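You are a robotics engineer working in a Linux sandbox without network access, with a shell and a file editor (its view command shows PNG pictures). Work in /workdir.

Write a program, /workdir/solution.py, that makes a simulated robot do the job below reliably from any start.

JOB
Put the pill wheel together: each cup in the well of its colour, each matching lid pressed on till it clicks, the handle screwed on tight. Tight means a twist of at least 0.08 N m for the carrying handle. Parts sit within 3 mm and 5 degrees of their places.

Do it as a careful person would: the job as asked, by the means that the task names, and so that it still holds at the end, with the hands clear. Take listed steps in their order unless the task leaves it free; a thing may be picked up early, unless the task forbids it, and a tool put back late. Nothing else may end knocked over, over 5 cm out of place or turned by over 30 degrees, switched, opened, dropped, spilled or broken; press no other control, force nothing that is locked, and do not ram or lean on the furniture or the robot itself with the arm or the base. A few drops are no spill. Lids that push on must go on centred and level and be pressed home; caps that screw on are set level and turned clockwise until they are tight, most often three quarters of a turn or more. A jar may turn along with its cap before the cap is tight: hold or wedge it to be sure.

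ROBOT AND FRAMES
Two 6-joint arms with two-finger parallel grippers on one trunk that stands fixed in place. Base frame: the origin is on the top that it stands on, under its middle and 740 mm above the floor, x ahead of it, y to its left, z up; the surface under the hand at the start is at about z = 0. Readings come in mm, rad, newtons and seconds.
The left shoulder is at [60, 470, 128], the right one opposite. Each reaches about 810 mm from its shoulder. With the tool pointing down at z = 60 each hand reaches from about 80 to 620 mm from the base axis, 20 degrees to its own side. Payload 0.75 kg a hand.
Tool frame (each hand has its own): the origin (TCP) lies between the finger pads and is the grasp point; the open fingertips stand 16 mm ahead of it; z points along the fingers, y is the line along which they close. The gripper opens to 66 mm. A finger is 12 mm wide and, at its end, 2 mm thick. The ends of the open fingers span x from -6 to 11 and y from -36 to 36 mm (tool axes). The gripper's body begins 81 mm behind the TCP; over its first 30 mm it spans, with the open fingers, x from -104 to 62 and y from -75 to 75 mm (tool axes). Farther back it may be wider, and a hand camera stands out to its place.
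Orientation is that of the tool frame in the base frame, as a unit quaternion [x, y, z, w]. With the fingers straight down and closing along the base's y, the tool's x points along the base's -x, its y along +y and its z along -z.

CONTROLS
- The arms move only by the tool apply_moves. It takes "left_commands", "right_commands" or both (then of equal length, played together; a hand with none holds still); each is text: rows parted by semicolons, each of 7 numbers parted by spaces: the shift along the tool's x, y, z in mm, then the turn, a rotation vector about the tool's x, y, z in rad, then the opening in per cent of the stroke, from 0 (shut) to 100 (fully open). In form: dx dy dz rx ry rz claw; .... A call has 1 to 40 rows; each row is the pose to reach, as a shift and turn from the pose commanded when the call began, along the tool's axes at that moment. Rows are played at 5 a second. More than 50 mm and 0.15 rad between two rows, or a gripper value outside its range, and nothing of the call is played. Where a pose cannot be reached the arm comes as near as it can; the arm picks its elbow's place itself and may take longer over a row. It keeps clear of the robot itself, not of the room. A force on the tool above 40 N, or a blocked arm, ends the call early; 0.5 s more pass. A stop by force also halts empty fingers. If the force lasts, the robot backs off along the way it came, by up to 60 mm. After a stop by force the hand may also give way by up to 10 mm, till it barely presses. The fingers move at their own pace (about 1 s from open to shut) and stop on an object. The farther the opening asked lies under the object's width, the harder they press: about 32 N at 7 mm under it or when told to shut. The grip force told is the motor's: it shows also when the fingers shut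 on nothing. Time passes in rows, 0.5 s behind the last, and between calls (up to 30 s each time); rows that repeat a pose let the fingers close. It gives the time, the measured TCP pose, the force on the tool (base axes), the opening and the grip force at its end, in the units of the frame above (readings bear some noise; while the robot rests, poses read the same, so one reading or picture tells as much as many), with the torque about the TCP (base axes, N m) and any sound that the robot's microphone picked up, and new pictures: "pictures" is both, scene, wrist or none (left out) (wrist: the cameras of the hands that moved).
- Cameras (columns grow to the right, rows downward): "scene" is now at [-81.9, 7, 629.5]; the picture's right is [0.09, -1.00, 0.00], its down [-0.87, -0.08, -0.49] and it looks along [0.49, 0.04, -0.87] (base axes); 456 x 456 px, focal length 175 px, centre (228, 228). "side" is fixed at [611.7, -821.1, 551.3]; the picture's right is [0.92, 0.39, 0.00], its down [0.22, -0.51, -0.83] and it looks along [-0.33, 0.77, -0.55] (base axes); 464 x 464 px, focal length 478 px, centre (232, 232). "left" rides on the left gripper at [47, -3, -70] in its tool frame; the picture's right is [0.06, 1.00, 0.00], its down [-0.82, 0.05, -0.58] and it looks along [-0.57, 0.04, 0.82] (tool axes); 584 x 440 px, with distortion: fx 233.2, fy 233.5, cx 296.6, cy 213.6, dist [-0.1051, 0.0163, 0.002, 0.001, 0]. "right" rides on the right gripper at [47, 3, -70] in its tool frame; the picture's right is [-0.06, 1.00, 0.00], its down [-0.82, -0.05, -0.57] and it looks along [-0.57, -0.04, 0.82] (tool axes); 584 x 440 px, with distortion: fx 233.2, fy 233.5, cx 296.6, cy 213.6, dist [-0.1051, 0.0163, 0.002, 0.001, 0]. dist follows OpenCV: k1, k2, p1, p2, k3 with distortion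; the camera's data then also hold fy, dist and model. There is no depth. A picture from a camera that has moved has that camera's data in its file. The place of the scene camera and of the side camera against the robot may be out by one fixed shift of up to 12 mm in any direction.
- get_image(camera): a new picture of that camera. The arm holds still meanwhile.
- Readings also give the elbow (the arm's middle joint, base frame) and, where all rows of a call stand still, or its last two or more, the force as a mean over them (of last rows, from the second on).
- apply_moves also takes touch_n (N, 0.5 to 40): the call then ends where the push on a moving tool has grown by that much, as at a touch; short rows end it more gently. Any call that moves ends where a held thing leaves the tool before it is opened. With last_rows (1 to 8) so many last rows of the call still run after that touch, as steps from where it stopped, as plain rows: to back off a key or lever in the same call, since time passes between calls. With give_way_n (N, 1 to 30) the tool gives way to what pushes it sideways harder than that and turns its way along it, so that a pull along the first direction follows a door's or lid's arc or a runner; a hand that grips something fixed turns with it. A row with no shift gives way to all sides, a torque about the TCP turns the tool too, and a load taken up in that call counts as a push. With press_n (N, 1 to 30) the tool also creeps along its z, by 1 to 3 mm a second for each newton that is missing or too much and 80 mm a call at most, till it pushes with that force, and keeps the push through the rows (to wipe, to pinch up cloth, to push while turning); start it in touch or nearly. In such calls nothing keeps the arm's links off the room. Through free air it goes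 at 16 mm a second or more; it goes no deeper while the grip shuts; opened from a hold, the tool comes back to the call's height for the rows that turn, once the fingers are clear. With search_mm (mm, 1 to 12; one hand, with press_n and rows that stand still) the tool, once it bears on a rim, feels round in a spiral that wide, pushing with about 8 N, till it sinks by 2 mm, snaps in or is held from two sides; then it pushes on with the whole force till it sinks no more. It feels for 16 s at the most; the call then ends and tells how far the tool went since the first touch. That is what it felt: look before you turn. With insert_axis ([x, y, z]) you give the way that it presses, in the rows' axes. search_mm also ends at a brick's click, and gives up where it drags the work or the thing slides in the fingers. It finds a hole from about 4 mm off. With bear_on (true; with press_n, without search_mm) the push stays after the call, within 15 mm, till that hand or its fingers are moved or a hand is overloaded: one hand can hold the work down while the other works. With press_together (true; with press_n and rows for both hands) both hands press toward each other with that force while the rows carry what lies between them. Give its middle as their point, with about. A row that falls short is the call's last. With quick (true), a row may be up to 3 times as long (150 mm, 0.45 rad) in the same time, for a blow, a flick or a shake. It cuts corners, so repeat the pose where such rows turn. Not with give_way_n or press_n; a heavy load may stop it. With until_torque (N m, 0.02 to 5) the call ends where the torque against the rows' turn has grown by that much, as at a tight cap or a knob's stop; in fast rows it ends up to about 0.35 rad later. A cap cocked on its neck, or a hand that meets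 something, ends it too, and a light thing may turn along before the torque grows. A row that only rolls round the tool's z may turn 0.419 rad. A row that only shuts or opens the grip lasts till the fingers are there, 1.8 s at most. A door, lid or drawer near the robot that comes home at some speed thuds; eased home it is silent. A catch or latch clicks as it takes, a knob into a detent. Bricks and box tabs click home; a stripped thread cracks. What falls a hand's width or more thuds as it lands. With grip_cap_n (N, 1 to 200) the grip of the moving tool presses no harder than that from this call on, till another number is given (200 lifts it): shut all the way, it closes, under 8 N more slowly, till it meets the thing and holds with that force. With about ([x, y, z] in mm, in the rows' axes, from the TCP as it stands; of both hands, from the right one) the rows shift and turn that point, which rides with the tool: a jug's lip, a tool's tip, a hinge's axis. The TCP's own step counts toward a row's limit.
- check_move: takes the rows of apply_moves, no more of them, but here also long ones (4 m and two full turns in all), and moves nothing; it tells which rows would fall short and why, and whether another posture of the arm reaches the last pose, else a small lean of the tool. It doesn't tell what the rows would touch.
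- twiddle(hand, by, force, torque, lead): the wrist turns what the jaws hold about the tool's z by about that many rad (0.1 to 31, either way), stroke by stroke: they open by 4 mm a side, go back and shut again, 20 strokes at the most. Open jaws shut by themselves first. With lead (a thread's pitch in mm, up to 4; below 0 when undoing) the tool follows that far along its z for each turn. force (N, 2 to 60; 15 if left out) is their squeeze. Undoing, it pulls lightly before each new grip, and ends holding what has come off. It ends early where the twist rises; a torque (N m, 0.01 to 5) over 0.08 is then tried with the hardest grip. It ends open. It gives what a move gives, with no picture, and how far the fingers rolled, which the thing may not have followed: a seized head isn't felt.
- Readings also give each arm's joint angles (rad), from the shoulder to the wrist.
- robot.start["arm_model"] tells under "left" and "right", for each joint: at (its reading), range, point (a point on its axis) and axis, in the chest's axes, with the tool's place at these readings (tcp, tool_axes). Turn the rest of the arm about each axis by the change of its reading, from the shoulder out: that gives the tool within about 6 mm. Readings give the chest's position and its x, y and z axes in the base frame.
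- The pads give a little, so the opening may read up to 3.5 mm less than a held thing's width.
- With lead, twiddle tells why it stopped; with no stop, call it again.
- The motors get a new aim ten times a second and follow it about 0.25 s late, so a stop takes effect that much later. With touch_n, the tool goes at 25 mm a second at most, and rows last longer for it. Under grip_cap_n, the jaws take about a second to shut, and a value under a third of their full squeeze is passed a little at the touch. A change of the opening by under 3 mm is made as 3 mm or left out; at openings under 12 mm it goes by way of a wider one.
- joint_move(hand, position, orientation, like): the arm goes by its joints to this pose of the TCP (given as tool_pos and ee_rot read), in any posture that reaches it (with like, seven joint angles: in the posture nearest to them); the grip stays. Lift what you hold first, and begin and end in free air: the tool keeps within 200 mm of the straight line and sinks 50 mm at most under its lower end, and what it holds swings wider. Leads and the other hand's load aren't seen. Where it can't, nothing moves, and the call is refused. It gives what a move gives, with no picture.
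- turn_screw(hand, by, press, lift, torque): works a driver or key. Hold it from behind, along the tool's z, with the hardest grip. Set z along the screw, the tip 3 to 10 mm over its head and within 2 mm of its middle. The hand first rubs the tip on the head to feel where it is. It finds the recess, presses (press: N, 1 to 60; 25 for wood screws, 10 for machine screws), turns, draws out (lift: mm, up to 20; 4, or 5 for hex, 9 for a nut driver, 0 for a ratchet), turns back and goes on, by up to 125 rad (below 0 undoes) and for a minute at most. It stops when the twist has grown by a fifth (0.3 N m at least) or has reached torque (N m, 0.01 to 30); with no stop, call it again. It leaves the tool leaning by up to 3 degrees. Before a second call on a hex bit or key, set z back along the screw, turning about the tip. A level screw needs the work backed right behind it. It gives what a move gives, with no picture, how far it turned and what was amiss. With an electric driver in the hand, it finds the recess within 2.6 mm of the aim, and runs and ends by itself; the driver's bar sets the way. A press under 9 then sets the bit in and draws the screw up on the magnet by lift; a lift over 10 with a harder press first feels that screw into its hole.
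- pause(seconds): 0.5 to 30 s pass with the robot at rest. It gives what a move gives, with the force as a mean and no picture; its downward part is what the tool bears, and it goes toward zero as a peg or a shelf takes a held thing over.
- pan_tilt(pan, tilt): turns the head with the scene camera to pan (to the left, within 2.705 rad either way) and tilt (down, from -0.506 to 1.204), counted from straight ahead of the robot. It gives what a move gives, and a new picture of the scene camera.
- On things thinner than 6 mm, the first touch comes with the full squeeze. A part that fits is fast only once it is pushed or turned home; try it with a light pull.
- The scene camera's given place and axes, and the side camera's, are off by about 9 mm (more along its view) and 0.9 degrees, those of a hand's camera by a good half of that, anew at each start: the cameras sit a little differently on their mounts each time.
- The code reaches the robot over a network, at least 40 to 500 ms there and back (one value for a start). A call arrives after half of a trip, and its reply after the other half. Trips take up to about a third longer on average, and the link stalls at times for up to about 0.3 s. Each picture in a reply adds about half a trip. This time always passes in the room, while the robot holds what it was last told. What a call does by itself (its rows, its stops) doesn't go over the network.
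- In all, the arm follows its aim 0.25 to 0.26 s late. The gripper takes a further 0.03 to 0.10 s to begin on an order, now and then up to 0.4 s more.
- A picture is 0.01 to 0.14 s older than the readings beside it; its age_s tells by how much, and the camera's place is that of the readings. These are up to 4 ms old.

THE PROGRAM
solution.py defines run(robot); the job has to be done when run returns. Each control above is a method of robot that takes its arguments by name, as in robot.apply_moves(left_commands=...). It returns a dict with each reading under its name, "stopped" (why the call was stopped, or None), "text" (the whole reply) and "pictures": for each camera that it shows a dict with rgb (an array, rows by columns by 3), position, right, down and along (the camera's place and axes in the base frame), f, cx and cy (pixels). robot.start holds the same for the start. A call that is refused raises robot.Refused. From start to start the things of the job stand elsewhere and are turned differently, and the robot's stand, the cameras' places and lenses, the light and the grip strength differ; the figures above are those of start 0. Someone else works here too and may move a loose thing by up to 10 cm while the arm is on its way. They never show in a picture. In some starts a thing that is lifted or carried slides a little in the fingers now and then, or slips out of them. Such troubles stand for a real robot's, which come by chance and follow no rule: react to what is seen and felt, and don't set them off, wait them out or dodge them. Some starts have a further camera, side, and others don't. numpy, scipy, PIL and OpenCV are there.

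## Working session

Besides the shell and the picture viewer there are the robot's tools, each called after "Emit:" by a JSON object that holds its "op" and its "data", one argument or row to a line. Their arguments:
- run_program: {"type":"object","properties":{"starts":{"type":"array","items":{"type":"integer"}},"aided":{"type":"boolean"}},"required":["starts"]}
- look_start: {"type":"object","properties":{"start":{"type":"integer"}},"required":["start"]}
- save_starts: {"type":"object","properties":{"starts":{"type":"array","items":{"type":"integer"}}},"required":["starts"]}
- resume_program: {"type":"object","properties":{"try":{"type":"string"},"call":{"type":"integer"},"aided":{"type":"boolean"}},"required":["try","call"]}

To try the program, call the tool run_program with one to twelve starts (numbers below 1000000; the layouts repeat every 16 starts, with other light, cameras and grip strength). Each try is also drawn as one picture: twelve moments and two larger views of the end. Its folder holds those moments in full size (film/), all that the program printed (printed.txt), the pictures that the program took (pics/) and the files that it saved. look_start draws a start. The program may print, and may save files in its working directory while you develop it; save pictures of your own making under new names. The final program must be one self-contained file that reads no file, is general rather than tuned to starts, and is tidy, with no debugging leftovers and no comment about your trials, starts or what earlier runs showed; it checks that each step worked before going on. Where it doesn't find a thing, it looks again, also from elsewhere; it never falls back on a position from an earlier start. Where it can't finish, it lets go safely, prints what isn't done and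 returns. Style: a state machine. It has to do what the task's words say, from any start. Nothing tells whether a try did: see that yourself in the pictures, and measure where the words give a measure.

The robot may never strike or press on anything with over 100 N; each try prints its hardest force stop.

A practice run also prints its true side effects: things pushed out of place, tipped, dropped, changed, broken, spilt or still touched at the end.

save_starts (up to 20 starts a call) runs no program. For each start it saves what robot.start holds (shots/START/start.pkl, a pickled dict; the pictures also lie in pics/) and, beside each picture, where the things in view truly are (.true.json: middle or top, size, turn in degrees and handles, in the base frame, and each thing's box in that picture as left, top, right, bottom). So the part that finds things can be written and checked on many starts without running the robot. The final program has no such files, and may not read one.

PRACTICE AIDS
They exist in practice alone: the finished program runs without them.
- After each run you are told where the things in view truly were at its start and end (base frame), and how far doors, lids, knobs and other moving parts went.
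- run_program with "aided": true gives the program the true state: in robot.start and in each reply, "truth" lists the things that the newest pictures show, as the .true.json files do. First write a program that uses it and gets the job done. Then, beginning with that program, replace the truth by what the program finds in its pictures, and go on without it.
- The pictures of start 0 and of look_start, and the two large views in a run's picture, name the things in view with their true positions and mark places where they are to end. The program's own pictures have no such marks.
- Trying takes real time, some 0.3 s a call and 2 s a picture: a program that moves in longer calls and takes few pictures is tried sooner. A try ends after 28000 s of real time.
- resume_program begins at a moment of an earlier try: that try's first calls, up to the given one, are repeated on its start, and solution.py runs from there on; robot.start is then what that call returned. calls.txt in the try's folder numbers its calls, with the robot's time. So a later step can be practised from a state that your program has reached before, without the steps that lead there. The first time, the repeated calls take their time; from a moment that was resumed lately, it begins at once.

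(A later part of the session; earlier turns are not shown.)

```bash
cd /workdir && cat src/b_vision.py
```

```text
# ---------------------------------------------------------------- pictures

Body = namedtuple("Body", "colour pieces hole", defaults=((),))
Fit = namedtuple("Fit", "frame covariance support count")
Sighting = namedtuple("Sighting", "overlap frame")


class Picture:
    """A white-balanced picture with its camera model, colour classes and hidden pixels."""

    def __init__(self, data, frame=None):
        self.focal = np.array([data["f"], data.get("fy", data["f"])])
        self.centre = np.array([data["cx"], data["cy"]])
        self.distortion = np.asarray(data.get("dist", np.zeros(5)), float)
        self.frame = self.stated_frame(data) if frame is None else frame
        rgb = data["rgb"].astype(np.float32)
        self.shape = rgb.shape[:2]
        self.hidden = np.zeros(self.shape, np.uint8)
        tint, self.level = self.neutral(rgb)
        self.rgb = rgb / tint
        self.smooth = blurred(self.rgb, 0.6)
        hue, self.saturation, self.value = cv2.split(cv2.cvtColor(self.smooth, cv2.COLOR_RGB2HSV))
        self.off_hue = np.abs((hue[..., None] - HUES.astype(np.float32) + 180) % 360 - 180)
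        nearest = self.off_hue.argmin(-1)
        tinted = (self.off_hue.min(-1) < HUE_SPREAD[nearest]) & (self.saturation * self.value > 0.1 * self.level)
        self.faint_classes = np.where(tinted & (self.saturation > FAINT), nearest, WHITE)
        self.classes = np.where(self.saturation > VIVID, self.faint_classes, WHITE)

    @staticmethod
    def stated_frame(data):
        axes = np.column_stack([data["right"], data["down"], data["along"]])
        return pose(data["position"], Rotation.from_matrix(axes).as_matrix())

    def neutral(self, rgb):
        """The tint and the brightness of the table top."""
        pixels = np.stack(np.meshgrid(np.arange(2, self.shape[1], 5), np.arange(2, self.shape[0], 5)), -1)
        samples = rgb[pixels[..., 1], pixels[..., 0]]
        table = on_table(self.on_level(pixels, 0.0))
        samples = samples[table] if table.sum() > 200 else samples.reshape(-1, 3)
        brightness = samples.mean(1)
        usable = (brightness > 0.55 * np.percentile(brightness, 80)) & (samples.max(1) < 250)
        if usable.sum() > 50:
            samples, brightness = samples[usable], brightness[usable]
        tints = samples / np.maximum(brightness, 1)[:, None]
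        near = np.ones(len(tints), bool)
        for width in (0.3, 0.15, 0.08):
            distance = norm(tints - np.median(tints[near], axis=0))
            near = distance <= max(width, distance.min())
        return np.median(tints[near], axis=0).clip(0.3), float(np.median(brightness[near]))

    def pixels(self, points):
        """Projects points given in the camera's frame."""
        flat = points[..., :2] / np.maximum(points[..., 2:], 1.0)
        return self.distort(flat.clip(-8, 8)) * self.focal + self.centre

    def distort(self, flat):
        k1, k2, p1, p2, k3 = self.distortion
        x, y = flat[..., 0], flat[..., 1]
        r = np.minimum(x * x + y * y, 5.0)
        gain = 1 + r * (k1 + r * (k2 + r * k3))
        return np.stack([x * gain + 2 * p1 * x * y + p2 * (r + 2 * x * x),
                         y * gain + 2 * p2 * x * y + p1 * (r + 2 * y * y)], -1)

    def project(self, points):
        return self.pixels(carry(inverse(self.frame), points))

    def on_level(self, pixels, height):
        """Where the rays through these pixels meet a level plane."""
        wanted = (np.asarray(pixels, float) - self.centre) / self.focal
        flat = wanted
        for _ in range(10):
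            flat = flat + wanted - self.distort(flat)
        rays = np.concatenate([flat, np.ones_like(flat[..., :1])], -1) @ self.frame[:3, :3].T
        origin = self.frame[:3, 3]
        return origin + rays * (height - origin[2]) / np.minimum(rays[..., 2:], -1e-3)

    def usable(self, pixels, margin=2):
        inside = ((pixels >= margin) & (pixels < np.array(self.shape[::-1]) - 1 - margin)).all(-1)
        return inside & (lookup(self.hidden, pixels) == 0)

    def cover(self, points, canvas=None, value=1):
        """Paints the convex outline of points in the base frame, by default as hidden."""
        canvas = self.hidden if canvas is None else canvas
        hull = cv2.convexHull(np.round(self.project(points) * 8).astype(np.int32))
        cv2.fillConvexPoly(canvas, hull, int(value), shift=3)
        return canvas

    def hide_fingers(self, tool, opening):
        corners = FINGER_OUTLINE + [0, opening / 2, 0]
        outline = np.vstack([np.linspace(a, b, 6) for a, b in zip(corners, np.roll(corners, -1, 0))])
        for side in (-1, 1):
            polygon = np.round(self.project(carry(tool, outline * [1, side, 1]))).astype(np.int32)
            cv2.fillPoly(self.hidden, [polygon], 1)
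            cv2.polylines(self.hidden, [polygon], True, 1, 3)
        self.hidden[int(0.9 * self.shape[0]):] = 1


def on_table(points):
    return (points[..., 0] > -50) & (points[..., 0] < 720) & (np.abs(points[..., 1]) < 660)


def lookup(image, pixels):
    columns = np.round(pixels[..., 0]).clip(0, image.shape[1] - 1).astype(int)
    return image[np.round(pixels[..., 1]).clip(0, image.shape[0] - 1).astype(int), columns]


def sample(image, pixels):
    pixels = pixels.astype(np.float32)
    return cv2.remap(image, pixels[..., 0], pixels[..., 1], cv2.INTER_LINEAR)


def blurred(image, width):
    return cv2.GaussianBlur(image, (0, 0), width)


def morph(mask, operation, rows, columns=None):
    return cv2.morphologyEx(mask.astype(np.uint8), operation, np.ones((rows, columns or rows), np.uint8))


def chroma_axis(colour):
    rgb = cv2.cvtColor(np.float32([[[HUES[colour], 1, 1]]]), cv2.COLOR_HSV2RGB)[0, 0]
    return (rgb - rgb.mean()) / norm(rgb - rgb.mean())


# ---------------------------------------------------------------- fitting outlines

def silhouette(picture, frame, piece, spacing=3.5):
    """Points along the outline of a convex piece, with their pixels and outward normals."""
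    seen = carry(inverse(picture.frame) @ frame, piece)
    if seen[:, 2].min() < 8:
        return np.zeros((0, 3)), np.zeros((0, 2)), np.zeros((0, 2))
    hull = cv2.convexHull((seen[:, :2] / seen[:, 2:]).astype(np.float32), returnPoints=False).ravel()
    hull = np.r_[hull, hull[0]]
    corners = picture.pixels(seen[hull])
    lengths = np.r_[0, np.cumsum(norm(np.diff(corners, axis=0)))]
    at = np.linspace(0, lengths[-1], int(np.clip(lengths[-1] / spacing, 12, 300)), endpoint=False)
    points = np.stack([np.interp(at, lengths, piece[hull, i]) for i in range(3)], -1)
    pixels = picture.project(carry(frame, points))
    along = np.roll(pixels, -1, 0) - np.roll(pixels, 1, 0)
    normals = unit(np.c_[along[:, 1], -along[:, 0]])
    return points, pixels, normals * np.sign(np.sum(normals * (pixels - pixels.mean(0))))


def body_mask(picture, frame, body):
    shape = np.zeros(picture.shape, np.uint8)
    for piece in body.pieces:
        picture.cover(carry(frame, piece), shape)
    if len(body.hole):
        upper, lower = (picture.cover(carry(frame, rim), np.zeros_like(shape)) for rim in body.hole)
        shape &= ~(upper & lower)
    return shape


def visible_outlines(picture, frame, bodies, ground=None):
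    """Yields (colour, points, pixels, normals) where a body stands out against plain background."""
    owner = np.zeros(picture.shape, np.uint8)
    distance = [norm(carry(frame, body.pieces[0].mean(0)) - picture.frame[:3, 3]) for body in bodies]
    for index in np.argsort(distance)[::-1]:
        owner[body_mask(picture, frame, bodies[index]) > 0] = index + 1
    edges = [(index + 1, body.colour, piece, 1) for index, body in enumerate(bodies) for piece in body.pieces]
    edges += [(index + 1, body.colour, rim, -1) for index, body in enumerate(bodies) for rim in body.hole]
    edges += [] if ground is None else [(0, WHITE, ground, 1)]
    for label, colour, piece, outward in edges:
        points, pixels, normals = silhouette(picture, frame, piece)
        normals = normals * outward
        keep = lookup(owner, pixels - 1.5 * normals) == label
        for gap in (1.5, 3.5):
            keep &= lookup(owner, pixels + gap * normals) == 0
        for gap in (-2.5, 2.5):
            keep &= picture.usable(pixels + gap * normals)
        if keep.any():
            yield colour, points[keep], pixels[keep], normals[keep]


def find_edges(picture, colour, pixels, normals, reach):
    """Searches along the normals for the edge of a body. Returns offsets and which were found."""
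    offsets = np.arange(-reach - 2.0, reach + 2.01, 0.5)
    path = pixels[:, None] + normals[:, None] * offsets[:, None]
    profile = sample(picture.rgb, path)
    brightness = profile.mean(2)
    chroma = norm(profile - brightness[..., None])
    vividness = chroma / (brightness + 0.1 * picture.level)
    inner, outer = np.s_[:, :-8], np.s_[:, 8:]
    if colour == BLACK:
        signal = -brightness
        valid = brightness[inner] < 0.7 * brightness[outer]
    elif colour == IVORY:
        tones = np.log(sample(picture.smooth, path) + 0.2 * picture.level) * picture.level
        change = np.diff(tones, axis=1, prepend=tones[:, :1])
        signal = -np.cumsum(norm(change) - 0.2 * change.sum(2), axis=1)
        valid = (vividness[inner] < 0.25) & (norm(tones[inner] - tones[outer]) > 0.06 * picture.level)
    elif colour == WHITE:
        signal = brightness
        valid = ((brightness[inner] > 1.08 * brightness[outer]) & (brightness[outer] > 0.25 * picture.level)
                 & (vividness[inner] < 0.2) & (vividness[outer] < 0.2))
    else:
        signal = profile @ chroma_axis(colour)
        valid = ((signal[inner] > 0.9 * chroma[inner]) & (vividness[inner] > 0.11)
                 & (vividness[outer] < 0.45 * vividness[inner]) & (signal[outer] < 0.5 * signal[inner]))
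    usable = picture.usable(path, 0)
    valid &= usable[inner] & usable[outer]
    drop = (signal[:, 3:-5] - signal[:, 5:-3]) * valid * (1 - 0.4 * (offsets[4:-4] / reach) ** 2)
    best, rows = drop.argmax(1), np.arange(len(pixels))
    window = signal[rows[:, None], best[:, None] + np.arange(9)]
    weight = np.maximum(window[:, :-1] - window[:, 1:], 0) ** 2 + 1e-9
    exact = offsets[best + 4] + weight @ (0.5 * np.arange(8) - 1.75) / weight.sum(1)
    return exact, drop[rows, best] > 0.02 * picture.level


def adjust(project, step, prior, pixels, normals, reach):
    """Robustly moves projected points onto edges. Returns the step, its covariance, the misses."""
    def miss(trial):
        return np.sum((project(trial) - pixels) * normals, axis=1)

    slope = derivative(lambda d: miss(step + d), len(step))
    known = np.linalg.inv(prior)
    for scale in np.geomspace(max(reach / 2, 0.6), max(reach / 7, 0.5), 5):
        error = miss(step)
        weight = 1 / (1 + (error / scale) ** 2) / max(scale, 1.0) ** 2
        covariance = np.linalg.inv(known + slope.T @ (slope * weight[:, None]))
        step = step - covariance @ (slope.T @ (weight * error) + known @ step)
    return step, covariance, miss(step)


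def fit_outline(picture, guess, prior, bodies, reaches, ground=None):
    """The pose of known bodies near a guess; the search narrows through the reaches (pixels)."""
    step, covariance, matched, expected = np.zeros(6), prior, 0, 1
    for reach in reaches:
        found, expected = [], 0
        for colour, points, pixels, normals in visible_outlines(picture, guess @ nudge(step), bodies, ground):
            offsets, ok = find_edges(picture, colour, pixels, normals, reach)
            found.append(np.c_[points, pixels + normals * offsets[:, None], normals][ok])
            expected += len(points)
        found = np.vstack(found + [np.zeros((0, 7))])
        if len(found) < 6:
            return Fit(guess, prior, 0.0, 0)
        step, covariance, misses = adjust(
            lambda trial: picture.project(carry(guess @ nudge(trial), found[:, :3])),
            step, prior, found[:, 3:5], found[:, 5:], reach)
        matched = int(np.sum(np.abs(misses) < 1.0))
    return Fit(guess @ nudge(step), covariance, matched / expected, matched)


def fit_fingers(picture, tool, opening):
    """The pose of the fingers in a hand picture, as a step from the assumed tool pose."""
    spans = ((2, 1, 0.04, 0.7, 20), (3, 2, 0.2, 0.8, 8), (5, 4, 0.3, 0.95, 20))
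    corners = FINGER_OUTLINE + [0, opening / 2, 0]
    points, ahead = (np.vstack([(corners[a] + np.linspace(start + lead, end + lead, count)[:, None]
                                 * (corners[b] - corners[a])) * [1, side, 1]
                                for side in (-1, 1) for a, b, start, end, count in spans])
                     for lead in (0.0, 0.01))
    sides = np.repeat([1, -1], len(points) // 2)[:, None]
    prior = np.diag(np.square([7, 7, 7, 0.012, 0.012, 0.012]))
    step, covariance, support = np.zeros(6), prior, 0.0
    for reach in (40, 30, 16, 8, 4, 3):
        frame = tool @ nudge(step)
        pixels = picture.project(carry(frame, points))
        along = picture.project(carry(frame, ahead)) - pixels
        normals = sides * unit(np.c_[along[:, 1], -along[:, 0]])
        offsets, ok = find_edges(picture, BLACK, pixels, normals, reach)
        if ok.sum() < 20:
            return Fit(np.eye(4), prior, 0.0, 0)
        step, covariance, misses = adjust(
            lambda trial: picture.project(carry(tool @ nudge(trial), points[ok])),
            step, prior, (pixels + normals * offsets[:, None])[ok], normals[ok], reach)
        support = np.sum(np.abs(misses) < 1.0) / len(points)
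    return Fit(nudge(step), covariance, support, int(ok.sum()))


PLATE_RIM = circle(PLATE_RADIUS, PLATE_TOP - 1.4, count=120)


def body_of(part):
    """A part's colour and its shape as convex pieces."""
    profile = PROFILES[part.kind]
    spans = (profile[:3], profile[2:4], profile[3:]) if part == HANDLE else (profile,)
    return Body(part.colour, [lathe(span) for span in spans])


def seat_of(part):
    """Where a part's foot belongs, in the wheel's frame."""
    if part == HANDLE:
        return UP * PLATE_TOP
    return WELLS[part.colour] + UP * LID_SEAT * (part.kind == "lid")


def wheel_bodies(fitted):
    """The seven wells with what they hold."""
    bodies = []
    for colour, well in enumerate(WELLS):
        pieces = [np.vstack([circle(RING_OUTER, z, well) for z in (PLATE_TOP, RING_TOP)])]
        hole = [circle(RING_INNER, z, well) for z in (PLATE_TOP, RING_TOP - 1.2)]
        held = [lathe(PROFILES[part.kind], seat_of(part)) for part in PARTS if part in fitted and part.colour == colour]
        bodies.append(Body(colour, pieces + held, () if held else hole))
    return bodies


def wells_mask(picture, wheel, fitted):
    return np.max([body_mask(picture, wheel, body) for body in wheel_bodies(fitted)], axis=0)


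# ---------------------------------------------------------------- finding things

def top_view(picture, image, grid, height):
    """An image resampled as seen from above on a level plane; zero where it isn't seen."""
    points = np.dstack([grid, np.full(grid.shape[:2], height)])
    seen = carry(inverse(picture.frame), points)
    pixels = picture.pixels(seen)
    visible = picture.usable(pixels, 0) & (seen[..., 2] > 0.4 * norm(seen))
    return sample(image.astype(np.float32), pixels) * visible


def table_grid(centre, half_size, cell):
    ticks = np.arange(-half_size, half_size + cell / 2, cell)
    return np.dstack(np.meshgrid(centre[0] + ticks, centre[1] + ticks, indexing="ij"))


def find_wheel(picture, centre, half_size, fitted, cell=2.5):
    """The pose where most wells show their colours, and a score for each well."""
    grid = table_grid(centre, half_size + 95, cell)
    radius = norm(table_grid((0, 0), 30, cell))
    brightness = picture.rgb.mean(2)
    chroma = picture.rgb - brightness[..., None]
    responses = []
    for colour in range(7):
        along = chroma @ chroma_axis(colour)
        across = np.sqrt(np.maximum(np.sum(chroma ** 2, axis=2) - along ** 2, 0))
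        strength = ((along - 2.0 * across) / (brightness + 0.1 * picture.level) / 0.25).clip(0, 1)
        filled = Part("cup", colour) in fitted
        top = PLATE_TOP + HEIGHT["cup"] - 3 if filled else RING_TOP - 2
        footprint = np.minimum(*(top_view(picture, strength, grid, z) for z in (PLATE_TOP + 3, top)))
        solid = (radius < 19) if filled else (radius > 17.5) & (radius < 23)
        clear = (radius > 26) & (radius < 30) | ((radius < 11) & (not filled))
        kernel = solid / solid.sum() - 0.7 * clear / clear.sum()
        response = cv2.filter2D(footprint, -1, kernel.astype(np.float32))
        responses.append(np.sqrt(blurred(response, 2.0 / cell).clip(0)))
    border = int(round(70 / cell))
    rows, columns = np.array(grid.shape[:2]) - 2 * border
    best = (-1.0, None, None)
    for yaw in np.arange(0, 2 * np.pi, 0.05):
        shifts = border + np.round(carry(about_z(yaw), WELLS)[:, :2] / cell).astype(int)
        scores = np.array([r[i:i + rows, j:j + columns] for r, (i, j) in zip(responses, shifts)])
        total = scores.sum(0)
        i, j = np.unravel_index(total.argmax(), total.shape)
        if total[i, j] > best[0]:
            best = (total[i, j], pose([*grid[i + border, j + border], 0]) @ about_z(yaw), scores[:, i, j])
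    return best[1:]


def find_sheets(picture, wheel, cell=5.0):
    """The outlines on the table of big pale things that stand at its far side."""
    grid = table_grid((90, 0), 650, cell)
    busy = top_view(picture, (picture.value > 1.25 * picture.level) | (picture.classes != WHITE), grid, 0.0) > 0.5
    busy &= (norm(grid - wheel[:2, 3]) > PLATE_RADIUS + 25) & (np.abs(grid[..., 1]) < 540)
    busy[-1] = True
    busy = morph(busy, cv2.MORPH_CLOSE, 3)
    solid = morph(cv2.fillPoly(np.zeros_like(busy), contours(busy), 1), cv2.MORPH_OPEN, 9, 31)
    hulls = [cv2.convexHull(contour)[:, 0] for contour in contours(solid) if contour[:, 0, 1].max() == len(grid) - 1]
    return [grid[hull[:, 1], hull[:, 0]] for hull in hulls]


def contours(mask):
    return cv2.findContours(mask, cv2.RETR_EXTERNAL, cv2.CHAIN_APPROX_SIMPLE)[0]


def pale_mask(picture, contrast):
    """Where the picture is colourless and brighter than the table round about."""
    shrink = max(1.0, 130 * picture.focal[0] / picture.frame[2, 3] / 31)
    brightness = np.where(picture.hidden > 0, picture.level, picture.value).clip(0, 255).astype(np.uint8)
    small = cv2.resize(brightness, None, fx=1 / shrink, fy=1 / shrink, interpolation=cv2.INTER_AREA)
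    background = cv2.resize(cv2.medianBlur(small, 31), picture.shape[::-1])
    return (picture.value > contrast * np.maximum(background, 0.6 * picture.level)) & (picture.saturation < 0.38)


def blobs(picture, colour, faint):
    """Filled masks of the patches of one colour."""
    shown = picture.hidden == 0
    classes = picture.faint_classes if faint else picture.classes
    mask = pale_mask(picture, 1.08 if faint else 1.2) if colour == IVORY else classes == colour
    for contour in contours(morph(mask & shown, cv2.MORPH_CLOSE, 3 if colour == IVORY else 5)):
        if cv2.contourArea(contour) >= 14:
            outline = contour if colour == IVORY else cv2.convexHull(contour)
            yield cv2.fillPoly(np.zeros(picture.shape, np.uint8), [outline], 1) & shown


def plain_around(picture, blob):
    """How much of a blob's surroundings looks like bare table."""
    near, far = (morph(blob, cv2.MORPH_DILATE, size) for size in (7, 15))
    ring = (far > near) & (picture.hidden == 0)
    plain = (picture.classes[ring] == WHITE) & (np.abs(picture.value[ring] / picture.level - 0.9) < 0.45)
    return plain.sum() / max(len(plain), 1)


def centroid(mask):
    moments = cv2.moments(mask, True)
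    return np.array([moments["m10"], moments["m01"]]) / max(moments["m00"], 1)


def match_blob(picture, blob, body, attitude):
    """Shifts a body over the table until it covers a blob."""
    corners = np.vstack(body.pieces)
    middle = carry(attitude, corners.mean(0))
    wanted = picture.on_level(centroid(blob), middle[2])
    frame = pose(wanted - middle) @ attitude
    for last in (False, False, True):
        shape = body_mask(picture, frame, body) & (picture.hidden == 0)
        if last or not shape.any():
            shown = picture.usable(picture.project(carry(frame, corners))).mean()
            overlap = np.count_nonzero(shape & blob) / np.count_nonzero(shape | blob)
            return Sighting(overlap * min(1.0, 0.3 + shown), frame)
        frame = pose(wanted - picture.on_level(centroid(shape), middle[2])) @ frame


def pointing(kind, middle, axis):
    """The pose of a part with this middle and this axis."""
    attitude = about_z(bearing(axis)) @ about_y(np.arctan2(norm(axis[:2]), axis[2]))
    return pose(middle) @ attitude @ pose(-UP * HEIGHT[kind] / 2)


def lying(kind, yaw):
    return pointing(kind, UP * RADIUS[kind], about_z(yaw)[:3, 0])


def end_over_end(kind, frame):
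    return frame @ pose(UP * HEIGHT[kind]) @ about_y(np.pi)


def match_part(picture, blob, part, may_lie):
    """The best reading of a blob as a part that stands on the table, or else lies on it."""
    body, kind = body_of(part), part.kind
    best = match_blob(picture, blob, body, np.eye(4))
    shape = body_mask(picture, best.frame, body) & (picture.hidden == 0)
    size = np.count_nonzero(blob) / max(np.count_nonzero(shape), 1)
    if not may_lie or best.overlap > 0.93 or not 0.3 < size < 3:
        return best
    match = lambda yaw: match_blob(picture, blob, body, lying(kind, yaw))
    overlap = lambda sighting: sighting.overlap
    rough = max(map(match, np.arange(0, 2 * np.pi if kind == "handle" else np.pi, np.pi / 8)), key=overlap)
    fine = max(map(match, bearing(rough.frame[:, 2]) + np.array([-0.16, -0.08, 0, 0.08, 0.16])), key=overlap)
    return fine if fine.overlap > best.overlap + 0.03 else best


def find_stray(views, part):
    """The pose of a cup or lid on the wheel that covers the most evidence, or None."""
    def covered(frame):
        return np.concatenate([evidence[body_mask(picture, frame, body) > 0] for picture, evidence in views])

    def refine(axis):
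        frame = lambda step: pointing(part.kind, middle + 6 * step[:3], rotation(np.r_[0.3 * step[3:], 0]) @ axis)
        options = {"initial_simplex": np.eye(6, 5), "xatol": 0.05, "fatol": 5}
        return frame(minimize(lambda step: -covered(frame(step)).sum(), np.zeros(5),
                              method="Nelder-Mead", options=options).x)

    body, grid = body_of(part), table_grid((0, 0), PLATE_RADIUS + 45, 5.0).reshape(-1, 2)
    points = np.vstack([np.c_[grid, np.full(len(grid), height)] for height in range(10, 85, 5)])
    votes = sum(lookup(blurred(evidence.clip(0), 8), picture.project(points)) ** 0.5 for picture, evidence in views)
    middle = points[votes.argmax()]
    axes = [UP] + [carry(about_z(yaw) @ about_y(tilt), UP) for tilt in (0.6, 1.2) for yaw in FULL_TURN[::4]]
    best = max(map(refine, axes), key=lambda frame: covered(frame).sum())
    evidence = covered(best)
    convincing = np.sum(evidence > 0) > 0.1 * len(evidence) + 3 * np.sum(evidence == -1)
    return best if convincing and norm(middle_of(part, best) - middle) < 35 else None


def find_stray_handle(views, part):
    """The pose of the handle on the wheel whose outline meets the most edges on both sides, or None."""
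    def score(guesses, blur):
        middles, axes, total = guesses[:, None, :3], unit(guesses[:, None, 3:]), 0
        centres = middles + axes * (heights - HEIGHT[part.kind] / 2)
        for picture, edges in views:
            edges = blurred(edges, blur) - 0.8 * blurred(edges, 6 * blur)
            across = np.cross(axes, unit(middles - picture.frame[:3, 3]))
            ahead, aside = radii * np.sin(angles) * np.cross(unit(across), axes), radii * np.cos(angles) * unit(across)
            inside, weights = picture.project(centres), np.where(angles.T, 1, norm(across))
            halves = (picture.project(centres + ahead + side * aside) for side in (-1, 1))
            rises = (np.sum(lookup(edges, half) * unit(inside - half), -1) for half in halves)
            total += np.prod([np.mean(np.maximum(rise, -0.5 * rise) * weights, 1) for rise in rises], 0) ** 0.5
        lowest = (centres[..., 2] - radii.T * norm(axes[..., :2])).min(1)
        return total / len(views) * (lowest > 4 - blur)

    arc = np.array([0.2, 0.6, 1.0, 1.4])  # half an outline: round the foot, up a flank, round the knob
    angles = np.r_[-arc, np.zeros(14), arc][:, None]
    heights = np.pad(np.linspace(1, 76, 14), len(arc), "edge")[:, None]
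    radii, random = radius_at(part.kind, heights), np.random.default_rng(0)
    guesses = random.uniform([-110, -110, 20, -1, -1, -1], [110, 110, 95, 1, 1, 1], (100000, 6))
    for size in np.geomspace(4, 0.25, 9):
        best = guesses[np.argsort(-score(guesses, max(size, 0.7)))[:int(240 * size)]]
        guesses = np.vstack([best, random.normal(best.repeat(30, 0), np.repeat([size, size / 25], 3))])
    return pointing(part.kind, best[0, :3], best[0, 3:]) if score(best[:1], 0.7)[0] > 0.14 else None


def shows_top(picture, kind, frame):
    """Whether the end that a pose has on top is a cup's mouth or a lid's label; None if in doubt."""
    end, grid = frame @ pose(UP * HEIGHT[kind]), table_grid((0, 0), 17, 1.0)
    radius, sight = norm(grid), (picture.frame - end)[:3, 3]
    pixels = picture.project(carry(end, np.dstack([grid, np.zeros_like(radius)])))
    if sight @ end[:3, 2] < 0.45 * norm(sight) or not picture.usable(pixels[radius < 17]).all():
        return None
    face = blurred(sample(picture.rgb, pixels), 0.7)
    if kind == "cup":  # a mouth has its rim brighter than its middle
        sign, low, high = np.median(norm(face)[np.abs(radius - 16.3) < 0.6]), 1.25, 1.6
    else:  # a label has thin strokes
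        disc = cv2.getStructuringElement(cv2.MORPH_ELLIPSE, (7, 7))
        strokes = cv2.morphologyEx(face, cv2.MORPH_CLOSE, disc) - cv2.morphologyEx(face, cv2.MORPH_OPEN, disc)
        sign, low, high = norm(strokes)[radius < 8].mean(), 0.05, 0.09
    sign /= np.median(norm(face)[radius < 10]) + 1
    return None if low < sign < high else sign >= high
```

```bash
cd /workdir && cat src/c_arm.py; cat dev/x_drop.py dev/x_low.py dev/x_all.py dev/build.sh dev/tr.sh dev/d.sh; ls runs | tail -20
```

```text
# ---------------------------------------------------------------- arms

def forward(joints):
    """The tool's pose from the shoulder."""
    waist, shoulder, elbow, twist, pitch, roll = joints
    return (about_z(waist) @ about_y(shoulder + ELBOW_CRANK) @ pose(UP * UPPER_ARM)
            @ about_y(elbow - ELBOW_CRANK) @ pose(UP * FOREARM)
            @ about_z(twist) @ about_y(pitch) @ pose(UP * HAND) @ about_z(roll))


def joints_for(tool):
    """The joint angles for a tool pose given from the shoulder; the elbow stays up."""
    wrist = tool[:3, 3] - HAND * tool[:3, 2]
    cosine = (wrist @ wrist - UPPER_ARM ** 2 - FOREARM ** 2) / (2 * UPPER_ARM * FOREARM)
    bend = np.arccos(np.clip(cosine, -1, 1))
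    lean = np.arctan2(norm(wrist[:2]), wrist[2]) - np.arctan2(FOREARM * np.sin(bend),
                                                              UPPER_ARM + FOREARM * np.cos(bend))
    rest = (about_z(bearing(wrist)) @ about_y(lean + bend))[:3, :3].T @ tool[:3, :3]
    return np.array([bearing(wrist), lean - ELBOW_CRANK, bend + ELBOW_CRANK, bearing(rest[:, 2]),
                     np.arccos(np.clip(rest[2, 2], -1, 1)), np.arctan2(rest[2, 1], -rest[2, 0])])


class Interrupted(Exception):
    """A move ended early: by force, because a held thing was lost, or for lack of reach."""


class Arm:
    """One arm, moved by joint angles so that the play of each joint can be allowed for."""

    def __init__(self, robot, name):
        self.robot, self.name = robot, name
        start = robot.start
        self.shoulder = pose(np.add(start["arm_model"][name]["point"][1], start["chest position"]))
        side = -1 if name == "left" else 1
        self.mirror = np.array([side, 1, 1, side, 1, side])
        self.errors = np.zeros(12)
        self.learned_lag = np.zeros((2, 6))
        self.wanted_opening, self.clicked = STROKE, False
        self.read(start)
        self.aim, self.aim_known = self.joints.copy(), False
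        self.mount = inverse(self.stated(self.joints)) @ Picture.stated_frame(start["pictures"][name])

    def stated(self, joints):
        return self.shoulder @ forward(joints)

    def tool(self, errors=None):
        """Where the fingers truly are."""
        return self.stated(self.joints + (self.errors if errors is None else errors)[:6])

    def camera(self, errors=None):
        errors = self.errors if errors is None else errors
        return self.tool(errors) @ nudge(errors[6:]) @ self.mount

    def solve(self, tool):
        """The joint readings at which the fingers truly have this pose."""
        return joints_for(inverse(self.shoulder) @ tool) - self.errors[:6]

    def read(self, reply):
        """Takes in a reply; the finely read tool pose sharpens the coarsely read joints."""
        value = lambda key: np.array(reply[f"{self.name}_{key}"], float)
        joints = value("joint angles")[REAL_JOINTS] * self.mirror
        tool = inverse(pose(value("tool_pos"), Rotation.from_quat(value("ee_rot")).as_matrix()))
        misfit = lambda d: np.r_[step_of(tool @ self.stated(joints + d)) / ([0.1] * 3 + [1e-3] * 3), d / 6e-4]
        self.joints = joints - np.linalg.lstsq(derivative(misfit, 6), misfit(np.zeros(6)), rcond=None)[0]
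        self.opening = float(value("gripper_width"))
        self.force, self.torque, self.reply = value("contact_force"), value("torque"), reply
        self.clicked |= "snap" in str(reply.get("heard"))

    def lag(self, joints, rising):
        """How far each joint comes to rest from its command, by the way that it moved."""
        load = (norm(forward(joints)[:2, 3]) - 300) / 240
        usual = np.array([[2, 30 + 20 * load, 10 + 3 * load, 2, 5, 3],
                          [-2, -1 + 7 * load, -2 + 2 * load, -2, -3, -3]]) / 1000 + self.learned_lag
        return np.where(rising, usual[1], usual[0])

    def jump(self, joints):
        """Goes to these joint angles by an absolute command, which also makes the command known."""
        tool = self.stated(joints)
        reply = self.robot.joint_move(hand=self.name, position=tool[:3, 3].tolist(),
                                      orientation=Rotation.from_matrix(tool[:3, :3]).as_quat().tolist(),
                                      like=np.insert(joints * self.mirror, 2, 0.0).tolist())
        self.read(reply)
        self.aim, self.aim_known = joints.copy(), not reply["stopped"]

    def play(self, commands, look=False, **options):
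        """Sends joint commands as rows. Returns why the robot stopped, if it did."""
        for first in range(0, len(commands), 40):
            rows = commands[first:first + 40]
            origin, claw = inverse(self.stated(self.aim)), 100 * self.wanted_opening / STROKE
            text = ";".join(" ".join(f"{value:.5f}" for value in [*step_of(origin @ self.stated(row)), claw])
                            for row in rows)
            pictures = "wrist" if look and first + 40 >= len(commands) else "none"
            reply = self.robot.apply_moves(**{f"{self.name}_commands": text}, pictures=pictures, **options)
            self.read(reply)
            self.aim = rows[-1]
            stopped = reply["stopped"] or ("out of reach" if "out of reach" in reply["text"] else None)
            if stopped:
                self.aim, self.aim_known = self.joints.copy(), False
                return stopped
        return None

    def drive(self, commands, look=False):
        """Sends joint commands that have to be played to their end."""
        stopped = self.play(commands, look)
        if stopped:
            raise Interrupted(stopped)

    def rows(self, start, end, pace, eased=True):
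        """Joint commands from start to end, none more than pace (mm) from the one before."""
        count = 1
        while True:
            shares = np.linspace(0, 1, count + 1)
            shares = 1 - (1 - shares) ** 1.5 if eased else shares
            path = start + shares[:, None] * (end - start)
            frames = [self.stated(joints) for joints in path]
            steps = np.array([step_of(inverse(a) @ b) for a, b in zip(frames, frames[1:])])
            excess = max(norm(steps[:, :3]).max() / pace, norm(steps[:, 3:]).max() / 0.14)
            if excess <= 1:
                return list(path[1:])
            count = max(count + 1, int(count * excess))

    def go(self, *goals, pace=40.0, look=False, free=True):
        """Moves through goals given as joint readings. In free air it learns the joints' lag."""
        commands, at, aim = [], self.joints, self.aim
        for goal in goals:
            rising, slight = goal > at, np.abs(goal - at) < SLIGHT_TURN
            taut = np.where(slight, aim, at - self.lag(at, rising))
            end = np.where(slight, aim + goal - at, goal - self.lag(goal, rising))
            commands += self.rows(aim, taut, 45.0, eased=False) + self.rows(taut, end, pace)
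            before, at, aim = at, goal, end
        self.drive(commands + [aim], look)
        if free:
            moved = np.where(rising, 1, -1) * (self.joints - before) > 2 * SLIGHT_TURN
            surprise = (self.joints - self.aim - self.lag(self.joints, rising)).clip(-0.01, 0.01)
            self.learned_lag[rising.astype(int), np.arange(6)] += 0.25 * surprise * moved

    def reach(self, tool, **options):
        self.go(self.solve(tool), **options)

    def creep(self, shift):
        """Moves the command on by a small shift, whether or not the tool has kept up."""
        change = self.solve(pose(shift) @ self.tool()) - self.joints
        self.drive(self.rows(self.aim, self.aim + change, 1.5, eased=False))

    def rock(self):
        """Circles the fingers a little, from the wrist alone so that the push stays as it is."""
        swings = [[0, 0, 0, 0.03 * np.cos(a), 0.015 * np.sin(a), 0] for a in np.arange(12) * np.pi / 4]
        self.drive([*(self.aim + swings), self.aim])

    def follow(self, tools, newtons, **options):
        """Passes through close-set poses while pressing down. Returns why it stopped, if it did."""
        commands, at, lead = [], self.joints, self.aim - self.joints
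        for joints in map(self.solve, tools):
            lead = np.clip(lead + 5 * (joints - at), -self.lag(joints, False), -self.lag(joints, True))
            commands += self.rows(commands[-1] if commands else self.aim,
                                  joints + lead + self.push(newtons, joints), 30.0, eased=False)
            at = joints
        return self.play(commands, **options)

    def set_fingers(self, opening, squeeze=200, look=False):
        self.wanted_opening = float(np.clip(opening, 0, STROKE))
        self.play([self.aim] * 4, look, grip_cap_n=squeeze)

    @staticmethod
    def push(newtons, joints):
        """The change of the joint commands that presses straight down with this force."""
        sinking = derivative(lambda d: -forward(joints + d)[2, 3], 6) / 1000
        return newtons * sinking / STIFFNESS

    def picture(self):
        """The hand camera's picture of the present moment."""
        pictures = self.reply.get("pictures") or {}
        if self.name not in pictures:
            pictures = self.robot.get_image(camera=self.name)["pictures"]
        picture = Picture(pictures[self.name], self.camera())
        picture.hide_fingers(self.tool(), self.opening)
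        return picture


def hand_attitude(heading, lean):
    """Fingers down, the camera behind as seen along heading, the fingertips leaning ahead."""
    return about_z(heading) @ about_y(np.pi - lean)


class Tracker:
    """A Kalman filter over the errors of both arms and the place of the wheel."""

    WHEEL = np.s_[24:27]
    LOCAL = spread(0.4, 0.4, 0.004, 0.004)

    def __init__(self, arms):
        self.state = np.zeros(27)
        joints, mount = [0.03, 0.012, 0.012, 0.04, 0.035, 0.02], [7, 7, 7, 0.012, 0.012, 0.012]
        self.covariance = np.diag(np.square((joints + mount) * 2 + [1, 1, 0.01]))
        self.slots = {arm: np.s_[12 * index:12 * index + 12] for index, arm in enumerate(arms)}
        for arm, slot in self.slots.items():
            arm.errors = self.state[slot]

    def wheel(self, state=None):
        x, y, yaw = (self.state if state is None else state)[self.WHEEL]
        return pose([x, y, 0]) @ about_z(yaw)

    def place_wheel(self, frame):
        self.state[self.WHEEL] = *frame[:2, 3], bearing(frame[:, 0])
        self.loosen_wheel(30, 0.2)

    def loosen_wheel(self, shift, turn):
        self.covariance[self.WHEEL, self.WHEEL] += np.diag(np.square([shift, shift, turn]))

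    def update(self, slope, prior, step, covariance):
        """Takes over what a fit made of a prediction with this slope and prior."""
        gain = self.covariance @ slope.T @ np.linalg.inv(prior)
        self.state += gain @ step
        self.covariance += gain @ (covariance - prior) @ gain.T

    def see_fingers(self, arm):
        """Finds how the camera sits on the hand."""
        picture = arm.picture()
        picture.hidden[:] = 0
        fit = fit_fingers(picture, arm.tool(), arm.opening)
        if fit.support > 0.6:
            mount = np.arange(27)[self.slots[arm]][6:]
            self.state[mount] = step_of(inverse(fit.frame) @ nudge(self.state[mount]))
            self.covariance[np.ix_(mount, mount)] = 4 * fit.covariance + spread(0.3, 0.3, 0.002, 0.002)
        return fit.support > 0.6

    def prediction(self, arm):
        """How the wheel would seem displaced by each error, and the covariance of that."""
        back = inverse(self.wheel()) @ arm.camera()

        def displacement(change):
            state = self.state + change
            return step_of(back @ inverse(arm.camera(state[self.slots[arm]])) @ self.wheel(state))

        slope = derivative(displacement, 27)
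        return slope, slope @ self.covariance @ slope.T + self.LOCAL

    def see_wheel(self, arm, picture, bodies, reaches=(12, 6, 3, 2)):
        """Fits the wheel near its expected place. Returns the fit, or None where it isn't there."""
        for loose in (False, True):
            picture.frame = arm.camera()
            slope, prior = self.prediction(arm)
            fit = fit_outline(picture, self.wheel(), prior, bodies, reaches, PLATE_RIM)
            if fit.support < 0.5 or fit.count < 60:
                return None
            step = step_of(inverse(self.wheel()) @ fit.frame)
            if loose or step @ np.linalg.solve(prior, step) < 25:
                break
            self.loosen_wheel(10, 0.1)
        unmodelled = 0.03 * norm(step[:3]) + 3 * norm(step[3:])
        self.update(slope, prior, step, fit.covariance + unmodelled ** 2 * spread(1, 1, 0.005, 0.005))
        seen = inverse(picture.frame) @ fit.frame
        picture.frame = arm.camera()
        return fit._replace(frame=picture.frame @ seen)

    def recentre(self, arm, frame, afresh):
        """Starts the next fit from a rough sighting of the wheel."""
        level = [0, 1, 5]
        step = step_of(inverse(self.wheel()) @ frame)[level]
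        slope, prior = self.prediction(arm)
        if afresh or step @ np.linalg.solve((prior + spread(6, 0, 0, 0.05))[np.ix_(level, level)], step) > 12:
            self.place_wheel(frame)
        else:
            prior = prior[np.ix_(level, level)]
            self.update(slope[level], prior, step, prior)


# ---- development only: drop each cup and lid once over the wheel
_deliver = Job.deliver
_dropped = set()
_rng = []
def _drop(self):
    part, arm = self.part, self.arm
    if part in _dropped or part not in _DROP:
        return _deliver(self)
    if not _rng: _rng.append(np.random.default_rng(int(abs(self.robot.start["left_tool_pos"][0]) * 10) + _SEED))
    rng = _rng[0]
    _dropped.add(part)
    cost, goal = self.planner().placing(arm, self.grip, None, travel=1.0)
    high = hover(goal, CARRY_HEIGHT - seat_of(part)[2])
    seat = self.table.seat(part)[:3, 3]
    for _ in range(50):
        place = carry(self.tracker.wheel(), np.r_[rng.uniform(-100, 100, 2), 0]) if rng.random() < 0.75 else seat + np.r_[rng.normal(0, 6, 2), 0]
        tool = pose((place - middle_of(part, high @ self.grip)) * [1, 1, 0] + [0, 0, rng.uniform(0, 20)]) @ high @ about_y(rng.normal(0, 0.15))
        if strain(arm, tool, 0.5) < np.inf and norm((place - self.tracker.wheel()[:3, 3])[:2]) < 108: break
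    self.travel(arm, arm.solve(tool))
    arm.set_fingers(STROKE)
    self.held = False
    return self.recover
_drop.__name__ = "deliver"
Job.deliver = _drop
_DROP, _SEED = set(PARTS) - {HANDLE}, 0
_sw = Job.search_wheel
def _search(self):
    state = _sw(self); part = self.part
    if part in self.table.strays:
        frame = self.table.loose[part]; name = {"cup": "pill cup", "lid": "pill cup lid", "handle": "carrying handle"}[part.kind]
        ts = [t for t in self.arm.reply.get("truth") or [] if t["name"] == name]
        t = min(ts, key=lambda t: norm(np.array(t["centre"]) - middle_of(part, frame))) if ts else {"centre": [0, 0, 0], "tilt": -1}
        if ts: print(len(self.robot.log), name_of(part), "stray z %.0f tilt %.0f true %.0f err" % (middle_of(part, frame)[2], np.degrees(np.arccos(frame[2, 2])), t["tilt"]), np.round(middle_of(part, frame) - t["centre"]))
    else: print(len(self.robot.log), name_of(part), "no stray")
    return state
_search.__name__ = "search_wheel"
Job.search_wheel = _search


# ---- development only: let parts slip on the way down to their places
Job.deliver = _deliver
_insert = Job.insert
def _low(self):
    part, arm = self.part, self.arm
    if part in _dropped or part not in _DROP:
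        return _insert(self)
    if not _rng: _rng.append(np.random.default_rng(int(abs(self.robot.start["left_tool_pos"][0]) * 10) + _SEED))
    rng = _rng[0]
    _dropped.add(part)
    height = rng.uniform(ENTRY[part.kind] + 6, CARRY_HEIGHT - seat_of(part)[2])
    arm.reach(raised(self.goal, CARRY_HEIGHT - seat_of(part)[2]), pace=15)
    arm.reach(pose([*rng.normal(0, 2, 2), height]) @ self.goal, pace=15)
    arm.set_fingers(2 * RADIUS[part.kind] + 14)
    self.held = False
    return self.recover
_low.__name__ = "insert"
Job.insert = _low


_DROP, _SEED = set(PARTS), 1
#!/bin/bash
# usage: build.sh [driver...]   (dev build with logger)
cd /workdir; cat src/[a-z]_*.py "$@" dev/logger.py > solution.py; python3 -m py_compile solution.py && wc -l solution.py
#!/bin/bash
awk -v a=${2:-0} -v b=${3:-99999} '$1>=a && $1<=b {p=substr($4,1,3) substr($5,1,1); if (p!=q) printf "\n[%s] ", p; q=p; printf "%s %s.%s ", $1,substr($3,1,9),substr($6,1,1)} END{print ""}' runs/$1/trace.txt
#!/bin/bash
python3 dev/diag.py "$@" 2>&1 | sed -e 's/tool //; s/TRUE mid-seat/T/; s/est-true/e/; s/ W \[.*\] [-0-9.]* / /; s/  */ /g; s/\[ /[/g' | cut -c1-190
029_start53
029_start54
030_start63
031_start63
032_start208
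032_start209
032_start210
032_start211
033_start68
033_start69
033_start70
033_start79
034_start70
035_start70
036_start70
037_start79
038_start71
038_start72
038_start73
038_start74
```

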